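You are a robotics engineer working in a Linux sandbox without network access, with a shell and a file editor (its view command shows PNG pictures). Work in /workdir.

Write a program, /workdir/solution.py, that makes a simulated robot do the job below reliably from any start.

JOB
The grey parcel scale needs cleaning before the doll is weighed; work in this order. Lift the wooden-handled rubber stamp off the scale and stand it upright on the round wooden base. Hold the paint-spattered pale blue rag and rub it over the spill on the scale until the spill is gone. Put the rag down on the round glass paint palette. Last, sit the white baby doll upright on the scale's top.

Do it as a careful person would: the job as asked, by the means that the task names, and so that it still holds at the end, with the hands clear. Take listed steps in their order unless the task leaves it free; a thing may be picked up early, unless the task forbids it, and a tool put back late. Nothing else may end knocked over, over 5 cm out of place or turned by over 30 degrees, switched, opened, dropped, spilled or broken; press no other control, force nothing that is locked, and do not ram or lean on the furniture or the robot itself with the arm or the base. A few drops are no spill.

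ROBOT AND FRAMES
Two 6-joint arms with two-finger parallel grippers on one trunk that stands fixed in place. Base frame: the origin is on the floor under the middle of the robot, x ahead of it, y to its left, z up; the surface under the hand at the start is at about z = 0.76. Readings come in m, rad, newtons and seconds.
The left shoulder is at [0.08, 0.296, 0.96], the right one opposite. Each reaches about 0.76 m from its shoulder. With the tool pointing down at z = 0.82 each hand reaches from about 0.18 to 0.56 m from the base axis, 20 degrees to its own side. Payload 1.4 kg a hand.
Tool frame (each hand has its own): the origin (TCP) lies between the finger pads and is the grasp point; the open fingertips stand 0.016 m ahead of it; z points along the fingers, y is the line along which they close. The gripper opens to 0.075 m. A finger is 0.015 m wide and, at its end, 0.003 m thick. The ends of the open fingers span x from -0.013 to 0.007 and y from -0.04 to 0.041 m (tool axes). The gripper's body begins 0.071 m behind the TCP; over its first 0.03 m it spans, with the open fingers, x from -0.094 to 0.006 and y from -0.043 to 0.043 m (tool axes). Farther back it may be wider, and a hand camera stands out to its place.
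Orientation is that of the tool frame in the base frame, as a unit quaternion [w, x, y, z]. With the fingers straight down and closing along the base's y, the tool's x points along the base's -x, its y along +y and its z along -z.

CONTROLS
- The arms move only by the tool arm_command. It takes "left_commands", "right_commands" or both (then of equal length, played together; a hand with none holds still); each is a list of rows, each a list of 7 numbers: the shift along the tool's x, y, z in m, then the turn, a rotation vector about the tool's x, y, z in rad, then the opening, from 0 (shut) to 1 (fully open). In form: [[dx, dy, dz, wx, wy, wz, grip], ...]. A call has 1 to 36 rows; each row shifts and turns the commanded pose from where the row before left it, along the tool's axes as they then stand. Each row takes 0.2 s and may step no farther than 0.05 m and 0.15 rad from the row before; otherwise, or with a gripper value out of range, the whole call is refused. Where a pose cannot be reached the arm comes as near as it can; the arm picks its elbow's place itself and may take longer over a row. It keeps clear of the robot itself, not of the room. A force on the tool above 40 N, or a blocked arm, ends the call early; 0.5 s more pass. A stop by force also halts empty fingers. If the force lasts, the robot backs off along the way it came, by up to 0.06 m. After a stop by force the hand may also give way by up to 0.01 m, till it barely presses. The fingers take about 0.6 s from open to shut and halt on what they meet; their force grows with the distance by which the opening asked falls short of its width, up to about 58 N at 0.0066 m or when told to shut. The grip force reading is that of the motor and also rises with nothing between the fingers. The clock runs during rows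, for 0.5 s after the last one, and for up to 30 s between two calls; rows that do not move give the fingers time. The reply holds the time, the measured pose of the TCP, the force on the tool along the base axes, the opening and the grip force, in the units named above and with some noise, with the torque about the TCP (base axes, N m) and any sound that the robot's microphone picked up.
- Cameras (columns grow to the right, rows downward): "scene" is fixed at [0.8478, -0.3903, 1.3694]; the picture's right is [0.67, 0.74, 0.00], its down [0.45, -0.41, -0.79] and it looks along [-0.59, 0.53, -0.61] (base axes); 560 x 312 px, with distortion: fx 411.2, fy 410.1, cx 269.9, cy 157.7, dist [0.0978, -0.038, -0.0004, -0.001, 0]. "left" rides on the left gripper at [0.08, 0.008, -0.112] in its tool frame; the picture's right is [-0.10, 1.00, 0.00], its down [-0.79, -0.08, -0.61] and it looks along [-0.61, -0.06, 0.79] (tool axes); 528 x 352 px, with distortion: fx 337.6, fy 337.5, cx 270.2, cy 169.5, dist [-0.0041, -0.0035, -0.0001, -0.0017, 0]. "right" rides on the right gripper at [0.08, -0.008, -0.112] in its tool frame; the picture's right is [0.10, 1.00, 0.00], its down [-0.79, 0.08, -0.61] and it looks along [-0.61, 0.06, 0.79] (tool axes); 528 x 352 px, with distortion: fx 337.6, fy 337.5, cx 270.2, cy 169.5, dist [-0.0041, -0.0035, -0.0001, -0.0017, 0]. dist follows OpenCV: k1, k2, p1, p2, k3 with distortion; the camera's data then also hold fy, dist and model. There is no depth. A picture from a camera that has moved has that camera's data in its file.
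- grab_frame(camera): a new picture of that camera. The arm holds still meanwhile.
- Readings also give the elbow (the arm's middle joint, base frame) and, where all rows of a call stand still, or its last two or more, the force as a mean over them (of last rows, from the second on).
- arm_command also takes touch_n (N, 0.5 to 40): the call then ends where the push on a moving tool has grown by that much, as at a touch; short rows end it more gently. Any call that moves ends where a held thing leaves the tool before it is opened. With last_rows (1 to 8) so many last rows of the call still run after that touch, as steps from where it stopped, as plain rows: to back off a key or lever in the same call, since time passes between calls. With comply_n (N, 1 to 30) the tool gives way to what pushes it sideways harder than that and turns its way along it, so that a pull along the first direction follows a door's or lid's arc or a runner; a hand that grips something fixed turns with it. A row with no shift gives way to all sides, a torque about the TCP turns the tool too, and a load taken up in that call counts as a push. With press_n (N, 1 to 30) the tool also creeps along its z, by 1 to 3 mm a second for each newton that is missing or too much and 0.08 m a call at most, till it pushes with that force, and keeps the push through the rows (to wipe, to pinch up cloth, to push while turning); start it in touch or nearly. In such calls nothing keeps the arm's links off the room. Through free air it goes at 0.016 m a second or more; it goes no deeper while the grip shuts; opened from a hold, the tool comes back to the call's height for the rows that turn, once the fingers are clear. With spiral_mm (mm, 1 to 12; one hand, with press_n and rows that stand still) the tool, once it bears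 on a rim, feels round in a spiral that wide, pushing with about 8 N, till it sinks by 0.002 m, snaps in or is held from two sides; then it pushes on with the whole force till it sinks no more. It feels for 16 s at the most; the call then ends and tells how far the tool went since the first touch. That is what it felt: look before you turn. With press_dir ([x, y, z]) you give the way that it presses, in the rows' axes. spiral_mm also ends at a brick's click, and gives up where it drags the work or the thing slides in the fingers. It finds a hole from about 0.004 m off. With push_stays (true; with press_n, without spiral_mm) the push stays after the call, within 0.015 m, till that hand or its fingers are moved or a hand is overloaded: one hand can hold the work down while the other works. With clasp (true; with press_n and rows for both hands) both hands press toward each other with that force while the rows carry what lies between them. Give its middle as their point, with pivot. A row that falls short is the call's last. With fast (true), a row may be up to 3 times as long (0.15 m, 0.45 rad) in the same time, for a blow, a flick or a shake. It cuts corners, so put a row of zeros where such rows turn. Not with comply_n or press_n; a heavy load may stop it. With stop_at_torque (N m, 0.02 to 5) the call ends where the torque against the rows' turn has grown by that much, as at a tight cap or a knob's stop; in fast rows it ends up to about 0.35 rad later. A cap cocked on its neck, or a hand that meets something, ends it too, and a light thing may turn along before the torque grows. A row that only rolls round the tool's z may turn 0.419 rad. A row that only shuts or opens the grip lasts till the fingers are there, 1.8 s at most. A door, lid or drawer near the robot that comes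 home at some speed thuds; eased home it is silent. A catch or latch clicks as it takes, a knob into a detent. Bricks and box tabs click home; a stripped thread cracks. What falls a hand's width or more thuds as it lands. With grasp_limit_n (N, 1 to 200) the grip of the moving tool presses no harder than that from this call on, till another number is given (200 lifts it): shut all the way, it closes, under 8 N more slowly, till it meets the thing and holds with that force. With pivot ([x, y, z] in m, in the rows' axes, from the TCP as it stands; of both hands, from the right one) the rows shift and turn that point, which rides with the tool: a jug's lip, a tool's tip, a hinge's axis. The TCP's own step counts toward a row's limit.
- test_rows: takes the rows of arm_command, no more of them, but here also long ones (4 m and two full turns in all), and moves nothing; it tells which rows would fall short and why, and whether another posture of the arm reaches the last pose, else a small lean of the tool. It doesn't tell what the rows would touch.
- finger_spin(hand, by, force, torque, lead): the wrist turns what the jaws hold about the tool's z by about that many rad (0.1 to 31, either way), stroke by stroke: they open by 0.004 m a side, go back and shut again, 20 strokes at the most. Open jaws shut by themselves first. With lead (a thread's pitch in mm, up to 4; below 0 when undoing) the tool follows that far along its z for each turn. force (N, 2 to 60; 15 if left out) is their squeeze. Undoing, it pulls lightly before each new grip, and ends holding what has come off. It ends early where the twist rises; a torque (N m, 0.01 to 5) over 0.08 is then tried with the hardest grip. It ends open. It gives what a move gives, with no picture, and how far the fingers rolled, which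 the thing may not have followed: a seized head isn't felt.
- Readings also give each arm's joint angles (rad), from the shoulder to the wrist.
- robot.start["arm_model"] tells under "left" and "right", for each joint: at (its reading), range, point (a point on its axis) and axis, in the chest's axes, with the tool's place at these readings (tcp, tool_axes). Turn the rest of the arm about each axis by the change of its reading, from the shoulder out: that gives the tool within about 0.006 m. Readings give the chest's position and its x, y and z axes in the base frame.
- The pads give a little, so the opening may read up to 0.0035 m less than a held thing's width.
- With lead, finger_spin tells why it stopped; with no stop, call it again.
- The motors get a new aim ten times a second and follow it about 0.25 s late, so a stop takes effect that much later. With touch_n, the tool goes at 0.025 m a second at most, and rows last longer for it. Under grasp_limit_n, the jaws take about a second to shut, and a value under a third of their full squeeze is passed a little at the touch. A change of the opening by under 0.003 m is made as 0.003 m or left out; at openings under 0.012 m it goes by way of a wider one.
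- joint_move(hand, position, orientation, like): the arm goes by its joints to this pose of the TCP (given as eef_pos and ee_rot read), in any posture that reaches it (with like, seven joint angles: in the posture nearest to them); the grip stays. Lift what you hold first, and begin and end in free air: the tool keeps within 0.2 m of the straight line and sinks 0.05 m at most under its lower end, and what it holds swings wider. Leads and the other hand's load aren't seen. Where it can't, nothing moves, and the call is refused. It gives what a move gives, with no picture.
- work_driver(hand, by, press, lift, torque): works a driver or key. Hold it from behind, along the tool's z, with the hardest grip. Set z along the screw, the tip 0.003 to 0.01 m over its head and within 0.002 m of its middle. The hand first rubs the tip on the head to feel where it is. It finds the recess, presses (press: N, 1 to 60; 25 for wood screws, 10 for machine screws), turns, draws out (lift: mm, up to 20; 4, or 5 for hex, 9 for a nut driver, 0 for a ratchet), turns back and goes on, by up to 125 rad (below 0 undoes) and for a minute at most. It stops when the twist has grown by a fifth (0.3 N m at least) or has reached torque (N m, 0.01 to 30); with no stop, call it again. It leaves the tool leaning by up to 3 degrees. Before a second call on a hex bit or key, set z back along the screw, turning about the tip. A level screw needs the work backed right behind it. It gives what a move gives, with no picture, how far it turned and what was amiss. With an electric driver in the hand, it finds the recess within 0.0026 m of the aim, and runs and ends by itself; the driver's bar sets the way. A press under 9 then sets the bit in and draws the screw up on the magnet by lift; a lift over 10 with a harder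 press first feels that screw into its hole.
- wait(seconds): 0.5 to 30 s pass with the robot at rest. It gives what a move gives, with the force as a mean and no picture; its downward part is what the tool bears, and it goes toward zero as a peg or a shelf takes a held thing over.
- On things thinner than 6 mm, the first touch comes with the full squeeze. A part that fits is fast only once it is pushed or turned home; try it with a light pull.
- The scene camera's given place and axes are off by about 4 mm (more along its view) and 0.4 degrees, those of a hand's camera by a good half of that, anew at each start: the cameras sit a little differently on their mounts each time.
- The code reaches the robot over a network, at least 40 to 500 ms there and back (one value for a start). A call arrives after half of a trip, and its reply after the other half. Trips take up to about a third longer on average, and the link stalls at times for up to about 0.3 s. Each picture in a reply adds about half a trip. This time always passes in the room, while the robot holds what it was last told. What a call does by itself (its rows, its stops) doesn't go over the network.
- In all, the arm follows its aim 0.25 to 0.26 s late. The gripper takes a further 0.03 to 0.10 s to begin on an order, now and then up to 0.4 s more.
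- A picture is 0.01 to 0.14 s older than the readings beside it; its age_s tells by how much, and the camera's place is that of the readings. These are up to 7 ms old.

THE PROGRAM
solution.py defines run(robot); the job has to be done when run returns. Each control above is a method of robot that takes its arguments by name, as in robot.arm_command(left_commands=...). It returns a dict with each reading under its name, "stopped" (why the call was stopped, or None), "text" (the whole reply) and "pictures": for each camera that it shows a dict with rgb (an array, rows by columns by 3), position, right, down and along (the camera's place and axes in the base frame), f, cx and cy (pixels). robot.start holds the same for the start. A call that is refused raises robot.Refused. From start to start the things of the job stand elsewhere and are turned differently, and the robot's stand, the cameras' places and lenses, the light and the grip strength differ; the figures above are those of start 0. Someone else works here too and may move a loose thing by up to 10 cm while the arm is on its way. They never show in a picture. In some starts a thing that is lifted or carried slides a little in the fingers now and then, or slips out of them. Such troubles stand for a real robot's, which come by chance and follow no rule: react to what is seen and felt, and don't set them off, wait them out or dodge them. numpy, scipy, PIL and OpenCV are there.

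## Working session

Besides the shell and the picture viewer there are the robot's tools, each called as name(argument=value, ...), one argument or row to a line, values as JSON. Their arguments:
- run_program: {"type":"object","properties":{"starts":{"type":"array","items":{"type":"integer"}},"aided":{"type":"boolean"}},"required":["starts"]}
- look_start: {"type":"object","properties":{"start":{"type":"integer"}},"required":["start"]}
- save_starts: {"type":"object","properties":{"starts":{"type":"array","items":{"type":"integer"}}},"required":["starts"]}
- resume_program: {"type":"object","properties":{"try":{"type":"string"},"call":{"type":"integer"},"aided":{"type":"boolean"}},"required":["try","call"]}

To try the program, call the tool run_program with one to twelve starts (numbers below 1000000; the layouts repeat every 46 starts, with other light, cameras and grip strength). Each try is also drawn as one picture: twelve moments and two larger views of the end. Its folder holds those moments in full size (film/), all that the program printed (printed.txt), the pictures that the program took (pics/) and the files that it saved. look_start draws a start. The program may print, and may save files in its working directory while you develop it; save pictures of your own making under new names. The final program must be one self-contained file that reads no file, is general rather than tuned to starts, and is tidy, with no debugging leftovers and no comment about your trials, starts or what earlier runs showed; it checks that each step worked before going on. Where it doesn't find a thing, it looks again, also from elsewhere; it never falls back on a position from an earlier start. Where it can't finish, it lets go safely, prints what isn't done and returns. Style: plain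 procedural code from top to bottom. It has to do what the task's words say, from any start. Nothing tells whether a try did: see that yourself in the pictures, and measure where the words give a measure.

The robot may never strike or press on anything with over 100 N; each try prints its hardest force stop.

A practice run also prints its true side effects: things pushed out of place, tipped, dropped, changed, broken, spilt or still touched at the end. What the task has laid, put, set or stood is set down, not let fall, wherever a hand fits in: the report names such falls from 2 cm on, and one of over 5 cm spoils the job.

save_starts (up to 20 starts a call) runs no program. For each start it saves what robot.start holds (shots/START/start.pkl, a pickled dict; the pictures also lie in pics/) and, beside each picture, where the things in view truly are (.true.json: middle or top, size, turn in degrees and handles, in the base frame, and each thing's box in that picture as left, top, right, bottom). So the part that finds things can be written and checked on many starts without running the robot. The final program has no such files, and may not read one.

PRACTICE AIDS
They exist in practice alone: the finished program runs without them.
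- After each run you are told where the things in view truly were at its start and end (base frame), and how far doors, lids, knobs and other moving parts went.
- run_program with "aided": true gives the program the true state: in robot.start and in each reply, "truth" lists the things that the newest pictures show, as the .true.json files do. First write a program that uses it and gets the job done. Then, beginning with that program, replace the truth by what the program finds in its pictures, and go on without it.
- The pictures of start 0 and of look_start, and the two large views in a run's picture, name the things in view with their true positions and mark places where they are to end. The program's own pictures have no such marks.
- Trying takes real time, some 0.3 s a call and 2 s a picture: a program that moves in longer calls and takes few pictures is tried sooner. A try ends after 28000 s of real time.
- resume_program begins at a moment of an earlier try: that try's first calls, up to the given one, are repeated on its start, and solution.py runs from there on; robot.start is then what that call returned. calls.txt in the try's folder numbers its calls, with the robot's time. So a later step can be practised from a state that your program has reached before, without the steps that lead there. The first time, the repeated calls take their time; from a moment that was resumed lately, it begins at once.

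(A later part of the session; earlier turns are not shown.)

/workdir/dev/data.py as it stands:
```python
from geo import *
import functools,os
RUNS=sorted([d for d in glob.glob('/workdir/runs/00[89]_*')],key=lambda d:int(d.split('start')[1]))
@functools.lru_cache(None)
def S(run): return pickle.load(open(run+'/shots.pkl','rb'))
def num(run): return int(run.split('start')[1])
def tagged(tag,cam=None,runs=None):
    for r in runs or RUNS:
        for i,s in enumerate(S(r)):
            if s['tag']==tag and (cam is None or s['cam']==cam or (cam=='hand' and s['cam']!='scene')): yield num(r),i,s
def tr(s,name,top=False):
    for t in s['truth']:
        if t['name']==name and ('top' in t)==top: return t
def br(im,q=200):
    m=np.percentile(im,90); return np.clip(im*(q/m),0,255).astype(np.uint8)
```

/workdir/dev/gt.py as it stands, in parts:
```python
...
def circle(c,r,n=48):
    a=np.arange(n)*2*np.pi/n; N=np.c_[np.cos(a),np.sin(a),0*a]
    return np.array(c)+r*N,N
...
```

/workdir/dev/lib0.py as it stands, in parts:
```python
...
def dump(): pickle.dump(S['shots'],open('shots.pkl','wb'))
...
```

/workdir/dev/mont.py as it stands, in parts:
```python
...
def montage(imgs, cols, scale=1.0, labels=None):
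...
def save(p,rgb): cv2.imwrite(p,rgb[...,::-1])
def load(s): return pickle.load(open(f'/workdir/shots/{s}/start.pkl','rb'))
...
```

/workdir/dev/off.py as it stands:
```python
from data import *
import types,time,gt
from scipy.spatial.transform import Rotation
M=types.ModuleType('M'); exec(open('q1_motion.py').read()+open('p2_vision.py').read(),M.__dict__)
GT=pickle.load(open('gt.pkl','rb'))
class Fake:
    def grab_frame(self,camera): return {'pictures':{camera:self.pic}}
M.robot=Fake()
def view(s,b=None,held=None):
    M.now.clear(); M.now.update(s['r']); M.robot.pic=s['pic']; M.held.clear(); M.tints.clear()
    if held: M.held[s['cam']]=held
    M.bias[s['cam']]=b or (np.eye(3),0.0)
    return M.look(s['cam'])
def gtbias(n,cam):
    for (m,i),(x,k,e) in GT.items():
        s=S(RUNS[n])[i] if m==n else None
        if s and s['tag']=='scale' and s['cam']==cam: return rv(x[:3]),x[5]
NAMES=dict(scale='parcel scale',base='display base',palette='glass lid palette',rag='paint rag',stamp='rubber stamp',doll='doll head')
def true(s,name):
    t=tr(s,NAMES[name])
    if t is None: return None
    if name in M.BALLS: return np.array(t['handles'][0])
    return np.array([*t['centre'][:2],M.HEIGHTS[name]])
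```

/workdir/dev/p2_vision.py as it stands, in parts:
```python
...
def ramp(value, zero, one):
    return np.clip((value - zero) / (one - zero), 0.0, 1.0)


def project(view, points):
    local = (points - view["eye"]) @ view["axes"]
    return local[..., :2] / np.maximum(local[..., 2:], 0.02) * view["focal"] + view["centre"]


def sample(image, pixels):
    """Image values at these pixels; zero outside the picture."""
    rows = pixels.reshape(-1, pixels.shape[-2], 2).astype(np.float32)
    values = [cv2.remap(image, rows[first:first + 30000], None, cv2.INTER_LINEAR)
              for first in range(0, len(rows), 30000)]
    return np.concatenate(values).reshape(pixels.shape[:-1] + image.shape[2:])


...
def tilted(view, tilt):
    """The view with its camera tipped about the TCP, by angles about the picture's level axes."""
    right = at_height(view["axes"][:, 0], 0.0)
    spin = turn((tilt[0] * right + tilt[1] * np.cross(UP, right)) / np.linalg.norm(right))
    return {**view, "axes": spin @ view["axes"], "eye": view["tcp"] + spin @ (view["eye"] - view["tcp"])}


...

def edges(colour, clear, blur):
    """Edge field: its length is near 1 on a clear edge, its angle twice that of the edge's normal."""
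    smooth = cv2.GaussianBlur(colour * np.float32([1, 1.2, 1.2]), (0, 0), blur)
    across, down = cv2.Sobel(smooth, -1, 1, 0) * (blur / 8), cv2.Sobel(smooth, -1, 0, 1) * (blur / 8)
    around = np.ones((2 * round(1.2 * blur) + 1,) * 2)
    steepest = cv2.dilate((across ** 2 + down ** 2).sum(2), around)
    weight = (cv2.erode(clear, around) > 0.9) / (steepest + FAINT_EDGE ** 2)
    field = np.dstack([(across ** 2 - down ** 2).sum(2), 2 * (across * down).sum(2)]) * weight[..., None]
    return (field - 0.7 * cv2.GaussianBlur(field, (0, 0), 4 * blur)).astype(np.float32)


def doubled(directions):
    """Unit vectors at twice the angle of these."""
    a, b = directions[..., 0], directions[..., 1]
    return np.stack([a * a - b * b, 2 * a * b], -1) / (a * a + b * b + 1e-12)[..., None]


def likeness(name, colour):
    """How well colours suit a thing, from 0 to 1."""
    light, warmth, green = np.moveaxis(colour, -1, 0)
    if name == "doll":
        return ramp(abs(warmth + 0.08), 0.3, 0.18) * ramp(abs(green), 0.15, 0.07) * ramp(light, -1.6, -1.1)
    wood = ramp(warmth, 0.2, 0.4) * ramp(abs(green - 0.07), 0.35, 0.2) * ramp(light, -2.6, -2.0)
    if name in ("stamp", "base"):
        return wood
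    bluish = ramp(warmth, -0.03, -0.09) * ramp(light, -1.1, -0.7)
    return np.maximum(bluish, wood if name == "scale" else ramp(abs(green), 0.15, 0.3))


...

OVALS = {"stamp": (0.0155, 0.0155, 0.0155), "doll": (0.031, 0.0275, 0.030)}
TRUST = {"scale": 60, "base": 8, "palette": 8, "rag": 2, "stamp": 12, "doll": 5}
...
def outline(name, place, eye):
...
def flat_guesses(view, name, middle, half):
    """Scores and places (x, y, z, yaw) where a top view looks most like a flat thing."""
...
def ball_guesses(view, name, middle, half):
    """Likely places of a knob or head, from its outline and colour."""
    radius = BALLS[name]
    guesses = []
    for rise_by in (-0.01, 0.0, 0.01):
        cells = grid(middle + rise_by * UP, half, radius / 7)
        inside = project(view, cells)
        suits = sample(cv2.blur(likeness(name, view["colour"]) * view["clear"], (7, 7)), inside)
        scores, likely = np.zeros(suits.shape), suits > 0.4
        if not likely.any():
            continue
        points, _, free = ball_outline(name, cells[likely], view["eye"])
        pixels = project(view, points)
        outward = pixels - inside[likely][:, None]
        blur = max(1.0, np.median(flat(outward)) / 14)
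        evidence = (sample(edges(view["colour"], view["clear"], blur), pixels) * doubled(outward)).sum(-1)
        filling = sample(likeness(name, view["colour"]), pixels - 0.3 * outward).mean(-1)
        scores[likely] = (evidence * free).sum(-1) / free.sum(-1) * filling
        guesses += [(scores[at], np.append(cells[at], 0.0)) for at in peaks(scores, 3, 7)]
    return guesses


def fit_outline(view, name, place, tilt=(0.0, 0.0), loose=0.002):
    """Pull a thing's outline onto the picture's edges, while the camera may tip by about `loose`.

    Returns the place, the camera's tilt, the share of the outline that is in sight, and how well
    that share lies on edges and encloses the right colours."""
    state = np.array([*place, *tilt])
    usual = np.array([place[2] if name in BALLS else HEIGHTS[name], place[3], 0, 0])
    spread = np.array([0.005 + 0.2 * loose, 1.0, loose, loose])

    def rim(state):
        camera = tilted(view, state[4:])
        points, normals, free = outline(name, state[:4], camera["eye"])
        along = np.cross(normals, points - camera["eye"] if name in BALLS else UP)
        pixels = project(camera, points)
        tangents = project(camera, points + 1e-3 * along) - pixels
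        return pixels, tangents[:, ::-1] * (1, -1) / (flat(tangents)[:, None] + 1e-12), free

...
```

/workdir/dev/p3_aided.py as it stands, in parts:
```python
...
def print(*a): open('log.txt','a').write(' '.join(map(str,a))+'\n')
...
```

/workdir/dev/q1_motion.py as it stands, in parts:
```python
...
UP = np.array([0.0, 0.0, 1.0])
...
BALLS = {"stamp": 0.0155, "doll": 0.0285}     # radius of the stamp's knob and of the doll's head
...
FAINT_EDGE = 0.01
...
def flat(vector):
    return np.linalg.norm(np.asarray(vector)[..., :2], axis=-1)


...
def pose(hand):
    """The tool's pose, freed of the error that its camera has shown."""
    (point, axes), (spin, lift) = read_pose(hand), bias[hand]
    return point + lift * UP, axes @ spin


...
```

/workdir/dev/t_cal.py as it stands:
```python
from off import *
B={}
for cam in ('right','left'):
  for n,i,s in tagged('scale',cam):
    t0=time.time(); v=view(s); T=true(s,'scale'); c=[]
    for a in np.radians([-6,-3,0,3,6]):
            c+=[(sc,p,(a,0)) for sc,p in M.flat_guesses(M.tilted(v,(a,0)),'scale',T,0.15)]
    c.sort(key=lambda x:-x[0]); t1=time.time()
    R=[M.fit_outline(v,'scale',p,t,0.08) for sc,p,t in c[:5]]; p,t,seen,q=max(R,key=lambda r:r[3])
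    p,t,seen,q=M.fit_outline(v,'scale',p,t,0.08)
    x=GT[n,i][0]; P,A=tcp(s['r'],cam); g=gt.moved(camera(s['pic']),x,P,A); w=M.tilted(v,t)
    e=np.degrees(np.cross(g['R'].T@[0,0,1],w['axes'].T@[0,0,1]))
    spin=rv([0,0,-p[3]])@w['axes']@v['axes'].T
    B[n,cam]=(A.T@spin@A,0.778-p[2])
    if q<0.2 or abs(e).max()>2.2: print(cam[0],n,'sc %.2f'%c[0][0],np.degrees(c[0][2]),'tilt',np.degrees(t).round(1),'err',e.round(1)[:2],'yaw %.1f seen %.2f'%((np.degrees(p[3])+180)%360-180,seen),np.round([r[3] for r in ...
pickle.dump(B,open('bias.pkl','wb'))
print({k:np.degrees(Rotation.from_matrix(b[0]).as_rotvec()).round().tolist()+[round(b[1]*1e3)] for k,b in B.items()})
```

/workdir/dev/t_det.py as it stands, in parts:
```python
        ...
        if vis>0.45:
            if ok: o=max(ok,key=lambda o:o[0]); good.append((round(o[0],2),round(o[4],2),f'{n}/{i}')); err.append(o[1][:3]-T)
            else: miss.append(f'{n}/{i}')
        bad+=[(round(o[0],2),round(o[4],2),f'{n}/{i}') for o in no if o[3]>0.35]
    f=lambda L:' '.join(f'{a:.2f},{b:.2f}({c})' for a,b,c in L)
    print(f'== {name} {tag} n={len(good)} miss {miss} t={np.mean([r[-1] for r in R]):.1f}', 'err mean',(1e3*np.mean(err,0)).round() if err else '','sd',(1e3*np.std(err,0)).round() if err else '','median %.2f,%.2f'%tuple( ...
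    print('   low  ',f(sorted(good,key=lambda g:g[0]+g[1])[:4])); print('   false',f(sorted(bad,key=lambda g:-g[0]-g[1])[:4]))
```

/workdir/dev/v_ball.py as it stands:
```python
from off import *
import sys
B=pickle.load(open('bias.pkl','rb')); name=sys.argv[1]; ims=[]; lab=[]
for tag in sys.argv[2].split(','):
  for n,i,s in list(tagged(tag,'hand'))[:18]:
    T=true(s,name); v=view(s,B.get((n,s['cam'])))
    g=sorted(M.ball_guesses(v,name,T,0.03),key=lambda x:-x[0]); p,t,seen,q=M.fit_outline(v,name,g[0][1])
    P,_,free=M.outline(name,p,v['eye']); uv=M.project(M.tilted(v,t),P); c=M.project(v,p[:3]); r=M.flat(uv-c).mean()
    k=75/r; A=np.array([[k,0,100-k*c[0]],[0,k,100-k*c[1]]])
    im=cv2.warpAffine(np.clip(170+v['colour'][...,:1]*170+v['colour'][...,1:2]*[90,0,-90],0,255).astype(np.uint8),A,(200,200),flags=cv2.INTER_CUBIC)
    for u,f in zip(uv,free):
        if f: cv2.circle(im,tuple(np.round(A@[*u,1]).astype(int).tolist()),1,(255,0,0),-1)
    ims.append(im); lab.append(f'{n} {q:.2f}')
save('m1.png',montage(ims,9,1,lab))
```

```bash
cd /workdir/dev; python - <<'E'
from data import *
n,i,s=list(tagged('doll near'))[1]
for t in s['truth']:
    if 'doll' in t['name'] or 'stamp' in t['name']: print(t)
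import json
print([t for t in json.load(open('/workdir/shots/1/pics/000_scene.true.json'))['things'] if 'doll' in t['name']])
E
```

```text
{'name': 'rubber stamp', 'centre': [0.516, -0.01, 0.811], 'size': [0.062, 0.032, 0.078], 'yaw': 178.0, 'tilt': 0, 'foot_top_z': [0.772, 0.85], 'handles': [[0.516, -0.01, 0.833]]}
{'name': 'baby doll', 'centre': [0.287, -0.097, 0.795], 'size': [0.062, 0.057, 0.071], 'yaw': 143.0, 'tilt': 0, 'foot_top_z': [0.76, 0.831]}
{'name': 'doll head', 'centre': [0.286, -0.099, 0.86], 'handles': [[0.286, -0.099, 0.86]], 'moves': 'turns', 'axis': [0.0, 0.0, 1.0], 'pivot': [0.286, -0.099, 0.76], 'now': 0.0, 'shut_open': [0.0, 90.0]}
{'name': 'doll right arm', 'centre': [0.248, -0.091, 0.805], 'handles': [[0.237, -0.102, 0.801]], 'moves': 'turns', 'axis': [-0.8, 0.6, 0.0], 'pivot': [0.266, -0.081, 0.814], 'now': -0.0, 'shut_open': [0.0, 60.0]}
{'name': 'doll left arm', 'centre': [0.304, -0.133, 0.805], 'handles': [[0.296, -0.146, 0.801]], 'moves': 'turns', 'axis': [-0.8, 0.6, 0.0], 'pivot': [0.308, -0.113, 0.814], 'now': -0.0, 'shut_open': [0.0, 60.0]}
{'name': 'doll right leg', 'centre': [0.248, -0.106, 0.771], 'handles': [[0.233, -0.124, 0.77]], 'moves': 'turns', 'axis': [0.8, -0.6, 0.0], 'pivot': [0.268, -0.093, 0.773], 'now': 0.0, 'shut_open': [0.0, 80.0]}
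{'name': 'doll left leg', 'centre': [0.289, -0.137, 0.771], 'handles': [[0.276, -0.156, 0.77]], 'moves': 'turns', 'axis': [0.8, -0.6, 0.0], 'pivot': [0.297, -0.114, 0.773], 'now': -0.0, 'shut_open': [0.0, 80.0]}
[{'name': 'baby doll', 'centre': [0.287, -0.097, 0.795], 'size': [0.062, 0.057, 0.071], 'yaw': 143.0, 'tilt': 0, 'foot_top_z': [0.76, 0.831], 'box': [249, 77, 269, 100]}, {'name': 'doll head', 'centre': [0.286, -0.099, 0.86], 'handles': [[0.286, -0.099, 0.86]], 'moves': 'turns', 'axis': [0.0, 0.0, 1.0], 'pivot': [0.286, -0.099, 0.76], 'now': 0.0, 'shut_open': [0.0, 90.0], 'box': [250, 61, 269, 81]}, {'name': 'doll right arm', 'centre': [0.248, -0.091, 0.805], 'handles': [[0.237, -0.102, 0.801]], 'moves': 'turns', 'axis': [-0.8, 0.6, 0.0], 'pivot': [0.266, -0.081, 0.814], 'now': -0.0, 'shut_open': [0.0, 60.0], 'box': [266, 76, 276, 89]}, {'name': 'doll left arm', 'centre': [0.304, -0.133, 0.805], 'handles': [[0.296, -0.146, 0.801]], 'moves': 'turns', 'axis': [-0.8, 0.6, 0.0], 'pivot': [0.308, -0.113, 0.814], 'now': -0.0, 'shut_open': [0.0, 60.0], 'box': [247, 75, 254, 86]}, {'name': 'doll right leg', 'centre': [0.248, -0.106, 0.771], 'handles': [[0.233, -0.124, 0.77]], 'moves': 'turns', 'axis': [0.8, -0.6, 0.0], 'pivot': [0.268, -0.093, 0.773], 'now': 0.0, 'shut_open': [0.0, 80.0], 'box': [267, 78, 275, 96]}, {'name': 'doll left leg', 'centre': [0.289, -0.137, 0.771], 'handles': [[0.276, -0.156, 0.77]], 'moves': 'turns', 'axis': [0.8, -0.6, 0.0], 'pivot': [0.297, -0.114, 0.773], 'now': -0.0, 'shut_open': [0.0, 80.0]}]
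```

```bash
cd /workdir/dev; sed -i 's/"doll": (0.031, 0.0275, 0.030)/"doll": (0.030, 0.0268, 0.029)/' p2_vision.py; cat > t_feat.py <<'E'
from off import *
import sys
from multiprocessing import Pool
cv2.setNumThreads(1)
B=pickle.load(open('bias.pkl','rb')); name='doll'
def job(a):
    n,i,s=a; T=true(s,name)
    if T is None: return []
    v=view(s,B.get((n,s['cam']))); close=s['tag'].startswith('doll')
    mid=T+[0.011,0.007,0] if close else np.array([0.38,-0.1,T[2]]); half=0.13 if close else 0.3
    g=sorted(M.ball_guesses(v,name,mid,half),key=lambda x:-x[0]); keep=[]
    for sc,p in g:
        if all(M.flat(p-k[1])>0.02 for k in keep): keep.append((sc,p))
    out=[]
    for sc,p in keep[:4]:
        p,t,seen,q=max((M.fit_outline(v,name,np.r_[p[:3],y]) for y in (0,1.05,2.1)),key=lambda r:r[3])
        if seen<0.5: continue
        P,N,free=M.outline(name,p,v['eye']); uv=M.project(v,P); c=M.project(v,p[:3]); nn=(uv-c); r=M.flat(nn).mean(); nn/=M.flat(nn)[:,None]
        ok=free&(M.sample(v['clear'],uv)>0.9); F=[sc,q]
        for div in (12,20,35):
            b=max(0.8,r/div); sm=cv2.GaussianBlur(v['colour'],(0,0),b); gx,gy=cv2.Sobel(sm,-1,1,0)*b/8,cv2.Sobel(sm,-1,0,1)*b/8
            L=uv[:,None]+np.array([-0.7,0,0.7])[:,None]*b*nn[:,None]
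            a_,b_=M.sample(gx,L),M.sample(gy,L); gn=a_*nn[:,None,None,0]+b_*nn[:,None,None,1]; gt_=a_*nn[:,None,None,1]-b_*nn[:,None,None,0]
            gn,gt_=(gn**2).sum(-1),(gt_**2).sum(-1)
            for k,g0 in ((4,0.006),(12,0.006)):
                F.append((gn/(gn+k*gt_+g0**2)).max(1)[ok].mean())
        b=max(0.8,r/25); sm=cv2.GaussianBlur(v['colour'][...,0],(0,0),b); lap=np.abs(sm-cv2.GaussianBlur(sm,(0,0),3*b))
        W=c+np.multiply.outer((0.2,0.45,0.7),uv[ok]-c); tex=M.sample(lap,W); col=M.sample(v['colour'],W).reshape(-1,3)
        F+=[np.median(tex),np.percentile(tex,90),np.median(col[:,0]),np.median(col[:,1]),np.std(col[:,1]),np.std(col[:,2])]
        ray=(T-v['eye'])/np.linalg.norm(T-v['eye']); e=np.linalg.norm(np.cross(p[:3]-T,ray))
        out.append((n,i,s['tag'],e,np.array(F),p[:3]-T))
    return out
if __name__=='__main__':
    J=[a for tag in ('start','survey','spill','base','scale','doll far','doll near','doll at','doll left') for a in tagged(tag) if a[2]['cam']!='left']
    with Pool(2) as p: R=sum(p.map(job,J),[])
    pickle.dump(R,open('feat.pkl','wb'))
E
time python t_feat.py; python - <<'E'
import pickle,numpy as np
R=pickle.load(open('/workdir/dev/feat.pkl','rb'))
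best={}
for r in R:
    if r[3]<0.03 and ((r[0],r[1]) not in best or r[4][1]>best[r[0],r[1]][4][1]): best[r[0],r[1]]=r
T=np.array([r[4] for r in best.values()]);F=np.array([r[4] for r in R if r[3]>0.035]); print(len(T),len(F))
for k,nm in enumerate('sc q a12_4 a12_12 a20_4 a20_12 a35_4 a35_12 texmed tex90 light warm sdwarm sdgreen'.split()):
    print(nm.ljust(8),'T',np.percentile(T[:,k],[0,3,10,50,90,100]).round(3),'F',np.percentile(F[:,k],[0,10,50,90,97,100]).round(3))
for tag in ('doll far','doll near','doll at'): print(tag,(1e3*np.mean([r[5] for r in best.values() if r[2]==tag],0)).round(1))
E
```

```text
117 526
sc       T [0.193 0.208 0.272 0.411 0.616 0.715] F [0.11  0.173 0.215 0.293 0.343 0.466]
q        T [0.236 0.324 0.379 0.464 0.601 0.69 ] F [-0.01   0.12   0.194  0.291  0.349  0.451]
a12_4    T [0.579 0.67  0.719 0.813 0.934 0.989] F [0.121 0.437 0.562 0.687 0.748 0.825]
a12_12   T [0.42  0.5   0.579 0.693 0.859 0.969] F [0.055 0.298 0.429 0.547 0.61  0.722]
a20_4    T [0.547 0.69  0.782 0.844 0.938 0.988] F [0.136 0.424 0.549 0.683 0.739 0.821]
a20_12   T [0.461 0.508 0.658 0.737 0.863 0.968] F [0.078 0.296 0.421 0.544 0.599 0.714]
a35_4    T [0.511 0.672 0.772 0.85  0.94  0.988] F [0.142 0.392 0.52  0.669 0.721 0.821]
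a35_12   T [0.439 0.516 0.646 0.746 0.867 0.968] F [0.089 0.278 0.397 0.529 0.588 0.714]
texmed   T [0.003 0.008 0.009 0.016 0.037 0.064] F [0.001 0.003 0.014 0.064 0.1   0.124]
tex90    T [0.007 0.02  0.024 0.042 0.113 0.279] F [0.004 0.008 0.052 0.171 0.23  0.469]
light    T [-0.429 -0.232 -0.169  0.107  0.286  0.425] F [-1.116 -0.453 -0.014  0.31   0.384  0.431]
warm     T [-0.105 -0.096 -0.089 -0.07  -0.041 -0.019] F [-0.155 -0.089 -0.061  0.018  0.047  0.225]
sdwarm   T [0.003 0.003 0.005 0.01  0.02  0.027] F [0.002 0.004 0.015 0.116 0.27  0.448]
sdgreen  T [0.001 0.002 0.003 0.004 0.005 0.007] F [0.001 0.002 0.005 0.03  0.116 0.237]
doll far [ 6.9  2.3 -6.2]
doll near [ 5.  -3.5 -3.3]
doll at [ 8.1  0.7 -4.9]
real	2m11.527s
user	4m7.613s
sys	0m2.892s
```

```bash
cd /workdir/dev; python - <<'E'
from off import *
R=pickle.load(open('/workdir/dev/feat.pkl','rb')); rp=M.ramp
def Q(f): return f[4]*rp(f[12],0.07,0.03)*rp(f[8],0.0,0.006)*rp(f[8],0.11,0.05)*rp(f[11],0.04,-0.02)
best={}
for r in R:
    if r[3]<0.03 and ((r[0],r[1]) not in best or Q(r[4])>Q(best[r[0],r[1]][4])): best[r[0],r[1]]=r
print('T',[(r[0],r[2],round(float(Q(r[4])),2),round(float(r[4][1]),2)) for r in sorted(best.values(),key=lambda r:Q(r[4]))[:12]])
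Fs=sorted([r for r in R if r[3]>0.035],key=lambda r:-Q(r[4]))[:16]
print('F',[(r[0],r[2],round(float(Q(r[4])),2),round(float(r[4][1]),2)) for r in Fs])
B=pickle.load(open('bias.pkl','rb')); ims=[]
for r in Fs+sorted(best.values(),key=lambda r:Q(r[4]))[:8]:
    s=S(RUNS[r[0]])[r[1]]; v=view(s,B.get((r[0],s['cam']))); p=np.r_[true(s,'doll')+r[5],0]
    P,_,free=M.outline('doll',p,v['eye']); uv=M.project(v,P); c=M.project(v,p[:3]); k=45/M.flat(uv-c).mean(); A=np.array([[k,0,100-k*c[0]],[0,k,100-k*c[1]]])
    im=cv2.warpAffine(np.clip(170+v['colour'][...,:1]*170+v['colour'][...,1:2]*[90,0,-90],0,255).astype(np.uint8),A,(200,200),flags=cv2.INTER_CUBIC)
    for u in uv[free]: cv2.circle(im,tuple(np.round(A@[*u,1]).astype(int).tolist()),1,(255,0,0),-1)
    ims.append(im)
save('m1.png',montage(ims,8,1))
E
```

```text
T [(15, 'doll far', 0.27, 0.24), (5, 'doll near', 0.62, 0.25), (17, 'start', 0.63, 0.44), (15, 'doll at', 0.63, 0.27), (4, 'survey', 0.71, 0.37), (8, 'doll near', 0.71, 0.38), (7, 'survey', 0.72, 0.4), (10, 'survey', 0.72, 0.36), (14, 'doll near', 0.72, 0.28), (4, 'start', 0.75, 0.69), (6, 'survey', 0.77, 0.42), (5, 'spill', 0.78, 0.46)]
F [(13, 'start', 0.79, 0.45), (3, 'survey', 0.78, 0.32), (14, 'scale', 0.78, 0.22), (10, 'doll left', 0.77, 0.28), (11, 'survey', 0.77, 0.34), (0, 'start', 0.77, 0.35), (5, 'survey', 0.76, 0.36), (14, 'scale', 0.76, 0.27), (1, 'survey', 0.74, 0.26), (17, 'spill', 0.74, 0.26), (8, 'survey', 0.73, 0.34), (15, 'spill', 0.73, 0.26), (0, 'scale', 0.72, 0.22), (3, 'survey', 0.72, 0.33), (5, 'base', 0.72, 0.26), (3, 'scale', 0.72, 0.22)]
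```

View /workdir/dev/m1.png

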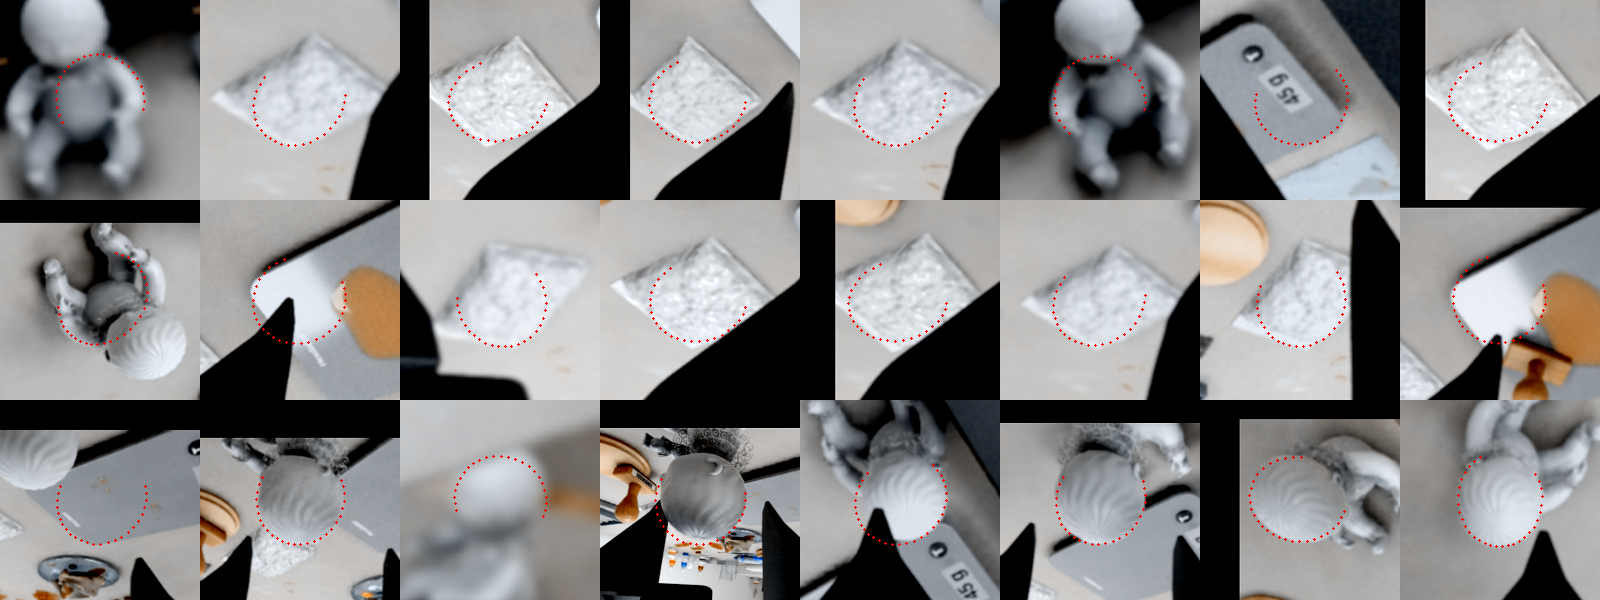

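```bash
cd /workdir/dev; python - <<'E'
s=open('p2_vision.py').read()
def sub(a,b,new):
    global s
    i=s.index(a); j=s.index(b,i) if b else len(s); s=s[:i]+new+s[j:]
s=s.replace("return ramp(abs(warmth + 0.08), 0.3, 0.18) * ramp(abs(green), 0.15, 0.07) * ramp(light, -1.6, -1.1)","return ramp(abs(warmth + 0.07), 0.13, 0.06) * ramp(abs(green), 0.08, 0.04) * ramp(light, -2.0, -1.4)")
sub('def edges(','def doubled','''def slopes(colour, blur):
    smooth = cv2.GaussianBlur(colour, (0, 0), blur)
    return cv2.Sobel(smooth, -1, 1, 0) * (blur / 8), cv2.Sobel(smooth, -1, 0, 1) * (blur / 8)


def edges(colour, clear, blur):
    """Edge field: its length is near 1 on a clear edge, its angle twice that of the edge's normal."""
    across, down = slopes(colour, blur)
    around = np.ones((2 * round(1.2 * blur) + 1,) * 2)
    steepest = cv2.dilate((across ** 2 + down ** 2).sum(2), around)
    weight = (cv2.erode(clear, around) > 0.9) / (steepest + FAINT_EDGE ** 2)
    field = np.dstack([(across ** 2 - down ** 2).sum(2), 2 * (across * down).sum(2)]) * weight[..., None]
    return (field - 0.7 * cv2.GaussianBlur(field, (0, 0), 4 * blur)).astype(np.float32)


''')
sub('def fit_outline(',None,'''def rim(view, name, place):
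    """A thing's outline in the picture: pixels, their normals, and which of them count."""
    points, normals, free = outline(name, place, view["eye"])
    along = np.cross(normals, points - view["eye"] if name in BALLS else UP)
    pixels = project(view, points)
    tangents = project(view, points + 1e-3 * along) - pixels
    return pixels, tangents[:, ::-1] * (1, -1) / (flat(tangents)[:, None] + 1e-12), free


def leeway(view, name, place):
    """How many pixels a first guess of the outline may be off."""
    return 0.25 * BALLS.get(name, 0.028) * view["focal"][0] / np.linalg.norm(place[:3] - view["eye"])


def fit_outline(view, name, place, tilt=(0.0, 0.0), loose=0.002):
    """Pull a thing's outline onto the picture's edges, while the camera may tip by about `loose`.

    Returns the thing's place and the camera's tilt."""
    state = np.array([*place, *tilt])
    usual = np.array([place[2], place[3], 0, 0])
    spread = np.array([0.005 + 0.2 * loose, 1.0, loose, loose])
    smooth = cv2.GaussianBlur(view["colour"], (0, 0), 0.8)
    span, steps = leeway(view, name, place), np.linspace(-1, 1, 41)
    for reach in (span, 0.6 * span, 0.35 * span, 0.25 * span):
        pixels, normals, free = rim(tilted(view, state[4:]), name, state[:4])
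        lines = pixels[:, None] + max(reach, 2.0) * steps[:, None] * normals[:, None]
        change = sample(smooth, lines + normals[:, None]) - sample(smooth, lines - normals[:, None])
        pull = np.linalg.norm(change, axis=-1) * (1 - 0.5 * steps ** 2)
        targets = lines[np.arange(len(lines)), pull.argmax(1)]
        weights = ramp(pull.max(1), 0.0, 0.06) * free * (sample(view["clear"], lines).min(1) > 0.9)
        weights *= np.sqrt(TRUST[name] / len(weights))

        def misses(state):
            pixels = rim(tilted(view, state[4:]), name, state[:4])[0]
            off = ((pixels - targets) * normals).sum(1) / (0.4 + 0.08 * span)
            return np.append(weights * off / (1 + off ** 2) ** 0.25, (state[2:] - usual) / spread)

        state = least_squares(misses, state, x_scale=0.01, max_nfev=8).x
    return state[:4], state[4:]


def rating(view, name, place):
    """From 0 to 1: how well the outline lies on edges and encloses the thing's colours."""
    pixels, normals, free = rim(view, name, place)
    seen = free & (sample(view["clear"], pixels) > 0.9)
    if seen.sum() < 0.25 * free.sum():
        return 0.0
    blur = max(1.0, leeway(view, name, place) / 5)
    sharp = (sample(edges(view["colour"], view["clear"], blur), pixels) * doubled(normals)).sum(-1)
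    lines = pixels + np.multiply.outer((-0.7 * blur, 0, 0.7 * blur), normals)
    across, down = (sample(slope, lines) for slope in slopes(view["colour"], blur))
    square = ((across * normals[:, :1] + down * normals[:, 1:]) ** 2).sum(-1)
    askew = ((across * normals[:, 1:] - down * normals[:, :1]) ** 2).sum(-1)
    aligned = (square / (square + 4 * askew + 0.36 * FAINT_EDGE ** 2)).max(0)
    middle = project(view, place[:3])
    within = middle + np.multiply.outer((0.3, 0.6, 0.85), pixels - middle)
    clear = sample(view["clear"], within)
    filling = (likeness(name, sample(view["colour"], within)) * clear).sum() / (clear.sum() + 1)
    return (0.83 * (aligned - 0.4) + 0.8 * sharp)[seen].sum() / (seen.sum() + 0.05 * free.sum()) * ramp(filling, 0, 0.7)
''')
s=s.replace("ramp(light, -2.6, -2.0)","ramp(light, -3.2, -2.6)")
s=s.replace('''    guesses = []
    for rise_by in (-0.01, 0.0, 0.01):''','''    guesses = []
    for rise_by in (-0.008, 0.0, 0.008) if view["hand"] else (0.0,):''')
open('p2_vision.py','w').write(s)
E
cat >> off.py <<'E'
_fit=M.fit_outline
def fit4(v,name,p,*a):
    p,t=_fit(v,name,p,*a); w=M.tilted(v,t); px,_,free=M.rim(w,name,p)
    return p,t,(M.sample(v['clear'],px)>0.9)[free].mean(),M.rating(w,name,p)
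E
sed -i 's/M.fit_outline/fit4/g' t_det.py t_cal.py v_ball.py; sed -i 's/q<0.2/q<0.5/' t_cal.py
python - <<'E'
s=open('/workdir/dev/t_det.py').read()
s=s.replace("o=max(ok,key=lambda o:o[0])","o=max(ok,key=lambda o:o[4])").replace("key=lambda g:g[0]+g[1])[:4]","key=lambda g:g[1])[:3]").replace("key=lambda g:-g[0]-g[1])[:4]","key=lambda g:-g[1])[:3]").replace("if o[3]>0.35","")
s=s.replace("print('   low  ',f(sorted(good,key=lambda g:g[1])[:3])); print('   false',","print('   low',f(sorted(good,key=lambda g:g[1])[:3]),' FALSE',")
open('/workdir/dev/t_det.py','w').write(s)
E
python t_cal.py | grep -v '^{'; for a in "base start,base,stamp_left" "palette start,rag,rag_down" "rag start,rag" "scale start,spill,wiped:right" "stamp scale,stamp_far,stamp_near,stamp_at,stamp_left" "doll start,doll_far,doll_near,doll_at,doll_left"; do set -- $a; python t_det.py $1 "${2//_/ }"; done;  python v_ball.py stamp "stamp near,stamp at"
```

```text
r 5 sc 0.40 [-6.  0.] tilt [-3.6 -0.6] err [0.7 0.1] yaw 2.5 seen 0.85 [0.48 0.48 0.39 0.4  0.14] 0.48099372364131804
r 9 sc 0.40 [0. 0.] tilt [ 0.2 -1.3] err [ 2.4 -0.2] yaw 3.4 seen 0.70 [0.75 0.44 0.49 0.28 0.23] 0.7518229452516779
== base start n=16 miss ['14/0'] t=0.1 err mean [ 4. -1.  1.] sd [5. 4. 1.] median 0.81,0.82
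   low 0.58,0.62(17/0) 0.78,0.69(9/0) 0.80,0.70(5/0)  FALSE 0.66,0.43(12/0) 0.62,0.43(17/0) 0.60,0.40(5/0)
== base base n=18 miss [] t=0.2 err mean [-3. -8.  1.] sd [3. 6. 1.] median 0.82,0.73
   low 0.78,0.63(6/7) 0.83,0.64(17/7) 0.79,0.65(1/7)  FALSE 0.44,0.35(4/7) 0.58,0.29(5/7) 0.48,0.26(9/7)
== base stamp left n=16 miss [] t=0.2 err mean [-4. -4.  4.] sd [4. 5. 2.] median 0.43,0.65
   low 0.21,0.35(16/16) 0.43,0.41(7/16) 0.34,0.49(9/16)  FALSE 0.24,0.26(12/16) 0.23,0.19(14/16) 0.29,0.15(16/16)
== palette start n=18 miss [] t=0.1 err mean [ 5. -2.  0.] sd [7. 7. 1.] median 0.80,0.75
   low 0.47,0.40(11/0) 0.66,0.60(14/0) 0.73,0.61(15/0)  FALSE 0.54,0.49(14/0) 0.54,0.46(16/0) 0.53,0.42(1/0)
== palette rag n=17 miss [] t=0.2 err mean [-14.   1.  -0.] sd [5. 3. 0.] median 0.66,0.70
   low 0.44,0.53(1/19) 0.75,0.61(4/19) 0.60,0.61(14/19)  FALSE 0.27,0.31(3/19) 0.33,0.28(11/19) 0.34,0.26(10/19)
== palette rag down n=18 miss [] t=0.2 err mean [-8.  4. -0.] sd [3. 3. 0.] median 0.44,0.34
   low 0.39,0.28(13/26) 0.43,0.29(14/26) 0.34,0.30(3/26)  FALSE 0.19,0.38(5/26) 0.18,0.26(8/26) 0.26,0.20(7/26)
== rag start n=16 miss ['11/0', '14/0'] t=0.3 err mean [-2. -1.  0.] sd [8. 3. 0.] median 0.69,0.49
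   low 0.49,0.28(17/0) 0.68,0.45(4/0) 0.64,0.47(2/0)  FALSE 0.44,0.37(0/0) 0.43,0.37(12/0) 0.41,0.36(5/0)
== rag rag n=18 miss [] t=0.4 err mean [-2.  3.  0.] sd [3. 5. 1.] median 0.44,0.48
   low 0.38,0.39(0/19) 0.40,0.41(17/19) 0.46,0.42(12/19)  FALSE 0.30,0.56(11/19) 0.31,0.52(3/19) 0.26,0.49(13/19)
== scale start n=17 miss ['11/0'] t=1.0 err mean [ 4. -1.  2.] sd [6. 5. 3.] median 0.73,0.64
   low 0.42,0.32(14/0) 0.39,0.34(17/0) 0.59,0.52(16/0)  FALSE 0.55,0.37(7/0) 0.51,0.36(17/0) 0.49,0.35(9/0)
== scale spill n=18 miss [] t=1.0 err mean [ 4. -4.  1.] sd [ 7. 10.  1.] median 0.48,0.75
   low 0.41,0.40(5/17) 0.42,0.57(14/17) 0.49,0.67(17/17)  FALSE 0.30,0.39(9/17) 0.29,0.29(8/17) 0.29,0.28(4/17)
== scale wiped:right n=18 miss [] t=1.0 err mean [ 5. -4.  1.] sd [ 7. 10.  1.] median 0.42,0.65
   low 0.39,0.30(5/24) 0.39,0.35(14/24) 0.37,0.49(6/24)  FALSE 0.26,0.34(13/24) 0.19,0.23(0/24) 0.27,0.23(9/24)
== stamp scale n=36 miss [] t=0.3 err mean [ 5. -3. -3.] sd [6. 9. 5.] median 0.69,0.99
   low 0.31,0.91(11/3) 0.56,0.92(3/6) 0.60,0.94(13/3)  FALSE 0.46,0.64(2/6) 0.38,0.59(0/6) 0.37,0.59(4/6)
== stamp stamp far n=18 miss [] t=0.4 err mean [ 5. -1.  1.] sd [ 5. 10.  4.] median 0.69,1.00
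   low 0.64,0.94(9/8) 0.67,0.96(11/8) 0.52,0.97(15/8)  FALSE 0.19,0.58(5/8) 0.22,0.44(10/8) 0.23,0.44(13/8)
== stamp stamp near n=18 miss [] t=0.4 err mean [ 5. -0.  1.] sd [ 6. 10.  4.] median 0.70,1.01
   low 0.36,0.66(9/9) 0.60,0.92(2/9) 0.51,0.93(15/9)  FALSE 0.27,0.46(10/9) 0.19,0.41(11/9) 0.35,0.40(13/9)
== stamp stamp at n=17 miss ['9/10'] t=0.4 err mean [ 3. -1.  2.] sd [ 7. 11.  4.] median 0.55,0.95
   low 0.28,0.68(15/10) 0.30,0.72(7/10) 0.45,0.77(1/10)  FALSE 0.11,0.67(16/10) 0.28,0.62(0/10) 0.12,0.58(15/10)
== stamp stamp left n=18 miss [] t=0.4 err mean [ 3. -2. -2.] sd [3. 5. 5.] median 0.63,0.96
   low 0.57,0.83(2/16) 0.51,0.84(9/16) 0.56,0.88(1/16)  FALSE 0.18,0.51(15/16) 0.27,0.41(10/16) 0.25,0.41(13/16)
== doll start n=17 miss ['14/0'] t=0.5 err mean [-2. -3.  0.] sd [7. 5. 0.] median 0.65,0.94
   low 0.47,0.50(17/0) 0.56,0.78(5/0) 0.54,0.84(10/0)  FALSE 0.45,0.70(13/0) 0.30,0.62(0/0) 0.31,0.61(6/0)
== doll doll far n=20 miss [] t=0.5 err mean [ 4. -3. -3.] sd [7. 9. 6.] median 0.46,0.73
   low 0.41,0.66(3/28) 0.46,0.66(7/28) 0.40,0.67(0/28)  FALSE 0.24,0.47(11/28) 0.22,0.44(0/28) 0.11,0.40(10/28)
== doll doll near n=20 miss [] t=0.5 err mean [ 4. -3. -3.] sd [ 5. 10.  5.] median 0.37,0.66
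   low 0.24,0.40(5/29) 0.26,0.52(14/29) 0.18,0.53(15/29)  FALSE 0.24,0.43(16/35) 0.20,0.39(17/29) 0.16,0.37(17/29)
== doll doll at n=20 miss [] t=0.5 err mean [ 5. -1. -3.] sd [8. 8. 5.] median 0.30,0.76
   low 0.15,0.35(15/30) 0.28,0.50(10/30) 0.34,0.60(3/30)  FALSE 0.25,0.44(7/30) 0.26,0.43(4/30) 0.22,0.37(1/30)
== doll doll left n=18 miss [] t=0.5 err mean [ 7.  3. -2.] sd [ 7. 13.  6.] median 0.42,0.70
   low 0.22,0.61(1/36) 0.34,0.61(2/36) 0.36,0.62(3/36)  FALSE 0.25,0.71(15/36) 0.27,0.45(7/36) 0.24,0.45(10/36)
```

View /workdir/dev/m1.png

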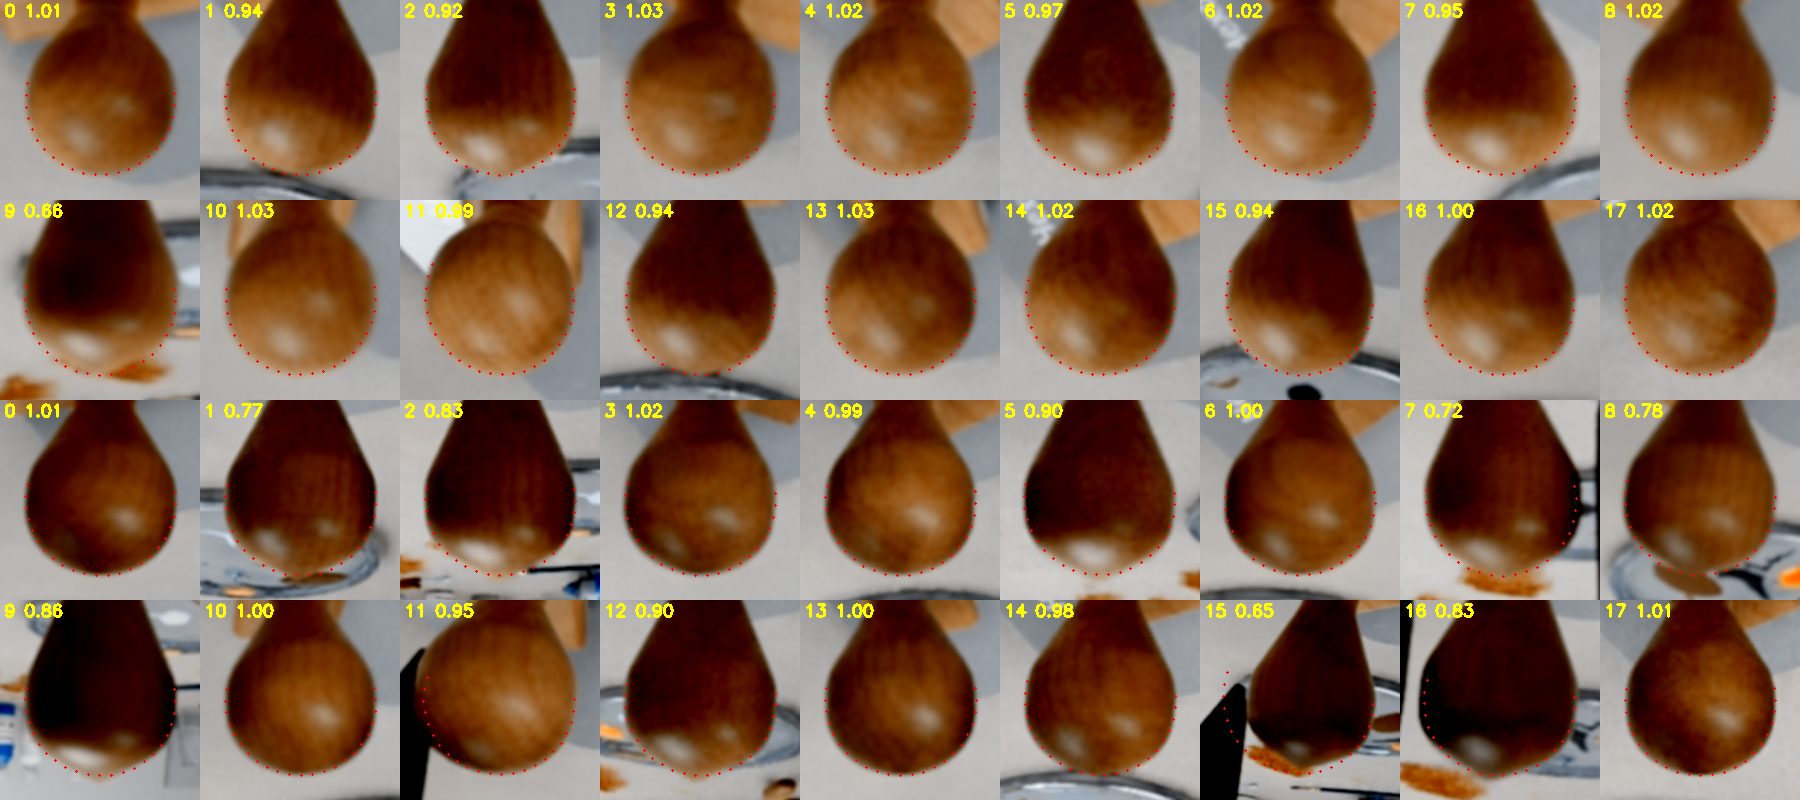

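```bash
cd /workdir/dev; python - <<'E'
s=open('p2_vision.py').read()
s=s.replace('''    return np.maximum(bluish, wood if name == "scale" else ramp(abs(green), 0.15, 0.3))''','''    if name == "scale":
        return np.maximum.reduce([bluish, wood, ramp(warmth, 0.02, -0.03) * ramp(abs(light + 0.45), 0.4, 0.25)])
    return np.maximum(bluish, ramp(abs(green), 0.15, 0.3))''')
open('p2_vision.py','w').write(s)
E
cat > t_over.py <<'E'
from off import *
B=pickle.load(open('bias.pkl','rb')); ims=[]
for tag,name,heldn,tn in (('stamp over','base','stamp','rubber stamp'),('doll over','scale','doll','doll head'),('over palette','palette','rag',None)):
    out=[]
    for r in RUNS:
        L=list(tagged(tag,'hand',[r]))
        if not L: continue
        n,i,s=L[-1]; v=view(s,B[n,s['cam']],heldn); T=true(s,name); P,A=M.pose(s['cam'])
        g=sorted(M.flat_guesses(v,name,T+[0.005,0.005,0],0.12),key=lambda x:-x[0]); p,t,seen,q=fit4(v,name,g[0][1])
        ref=np.array(tr(s,tn)['centre']) if tn else P
        e=(p[:2]-P[:2])-(T[:2]-ref[:2]); lean=np.degrees(np.arccos(-A[2,2]))
        out.append(f"{n}: L{lean:.0f} s{g[0][0]:.2f} v{seen:.2f} q{q:.2f} e{e[0]*1e3:.0f},{e[1]*1e3:.0f}")
        if n in (1,7,9,12,16):
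            im=(br(s['pic']['rgb'])*(0.5+0.5*v['clear'][...,None])).astype(np.uint8)
            for u in M.rim(v,name,p)[0]:
                if abs(u).max()<2000: cv2.circle(im,tuple(np.round(u).astype(int).tolist()),2,(0,255,0),-1)
            ims.append(im)
    print(tag,' | '.join(out))
save('m1.png',montage(ims,5,0.65))
E
python t_over.py; python t_det.py scale start,spill,wiped:right
```

```text
stamp over 0: L15 s0.16 v0.21 q0.00 e-4,-4 | 1: L28 s0.08 v0.12 q0.00 e3,0 | 2: L39 s0.11 v0.29 q0.00 e112,81 | 3: L17 s0.13 v0.19 q0.00 e-3,-4 | 4: L15 s0.18 v0.23 q0.00 e-3,-4 | 5: L37 s0.07 v0.19 q0.00 e-79,115 | 6: L18 s0.13 v0.17 q0.00 e-5,-1 | 7: L29 s0.07 v0.12 q0.00 e7,7 | 8: L23 s0.09 v0.13 q0.00 e-5,-3 | 9: L46 s0.09 v0.15 q0.00 e20,35 | 10: L15 s0.16 v0.23 q0.00 e-1,-1 | 11: L14 s0.15 v0.19 q0.00 e-17,-1 | 12: L34 s0.06 v0.17 q0.00 e-13,26 | 13: L14 s0.16 v0.21 q0.00 e-1,-1 | 14: L22 s0.10 v0.15 q0.00 e-2,-2 | 15: L40 s0.10 v0.31 q0.00 e92,124 | 16: L32 s0.06 v0.27 q-0.00 e72,19 | 17: L14 s0.16 v0.21 q0.00 e1,-3
doll over 0: L15 s0.09 v0.34 q0.13 e0,52 | 1: L21 s0.09 v0.38 q0.13 e8,74 | 2: L27 s0.04 v0.05 q0.00 e6,4 | 3: L9 s0.10 v0.28 q0.10 e23,43 | 4: L15 s0.08 v0.10 q0.00 e2,4 | 5: L25 s0.04 v0.07 q0.00 e77,98 | 6: L18 s0.07 v0.39 q0.01 e33,115 | 7: L24 s0.06 v0.00 q0.00 e-266,18 | 8: L18 s0.06 v0.06 q0.00 e1,-2 | 9: L27 s0.05 v0.01 q0.00 e105,84 | 10: L7 s0.09 v0.31 q0.08 e21,27 | 11: L6 s0.15 v0.38 q0.61 e-29,-3 | 12: L22 s0.06 v0.00 q0.00 e895,-8 | 13: L14 s0.10 v0.35 q0.08 e2,60 | 14: L16 s0.09 v0.32 q0.11 e-1,55 | 15: L34 s0.06 v0.12 q0.00 e122,136 | 16: L26 s0.10 v0.46 q0.11 e-4,115 | 17: L14 s0.08 v0.26 q0.09 e21,46
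over palette 0: L2 s0.11 v0.18 q0.00 e-4,1 | 1: L1 s0.11 v0.18 q0.00 e-6,2 | 2: L29 s0.03 v0.16 q0.00 e134,20 | 3: L12 s0.09 v0.35 q0.01 e109,35 | 4: L16 s0.08 v0.46 q0.01 e107,63 | 5: L17 s0.04 v0.49 q-0.00 e124,71 | 6: L8 s0.10 v0.12 q0.00 e-8,7 | 7: L43 s0.07 v0.09 q0.00 e116,57 | 8: L14 s0.09 v0.21 q0.00 e88,-34 | 9: L38 s0.10 v0.21 q0.00 e116,80 | 10: L3 s0.13 v0.19 q0.00 e1,5 | 11: L2 s0.16 v0.22 q0.00 e-1,-5 | 12: L16 s0.06 v0.28 q-0.00 e122,56 | 13: L8 s0.07 v0.41 q0.00 e99,61 | 14: L2 s0.13 v0.21 q0.00 e0,3 | 15: L13 s0.08 v0.51 q0.02 e122,102 | 16: L9 s0.08 v0.35 q0.00 e126,57 | 17: L8 s0.09 v0.34 q0.01 e115,44
== scale start n=17 miss ['11/0'] t=1.0 err mean [ 5. -2.  1.] sd [6. 4. 3.] median 0.70,0.64
   low 0.48,0.34(17/0) 0.49,0.40(14/0) 0.59,0.52(16/0)  FALSE 0.55,0.37(7/0) 0.51,0.36(17/0) 0.48,0.35(9/0)
== scale spill n=18 miss [] t=1.0 err mean [ 4. -4.  1.] sd [ 7. 10.  1.] median 0.51,0.81
   low 0.43,0.44(5/17) 0.45,0.63(14/17) 0.54,0.76(17/17)  FALSE 0.32,0.39(9/17) 0.30,0.31(4/17) 0.30,0.31(8/17)
== scale wiped:right n=18 miss [] t=1.0 err mean [ 5. -4.  1.] sd [ 7. 10.  1.] median 0.47,0.68
   low 0.40,0.33(5/24) 0.43,0.42(14/24) 0.43,0.58(6/24)  FALSE 0.23,0.40(0/24) 0.23,0.40(14/24) 0.27,0.34(13/24)
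```

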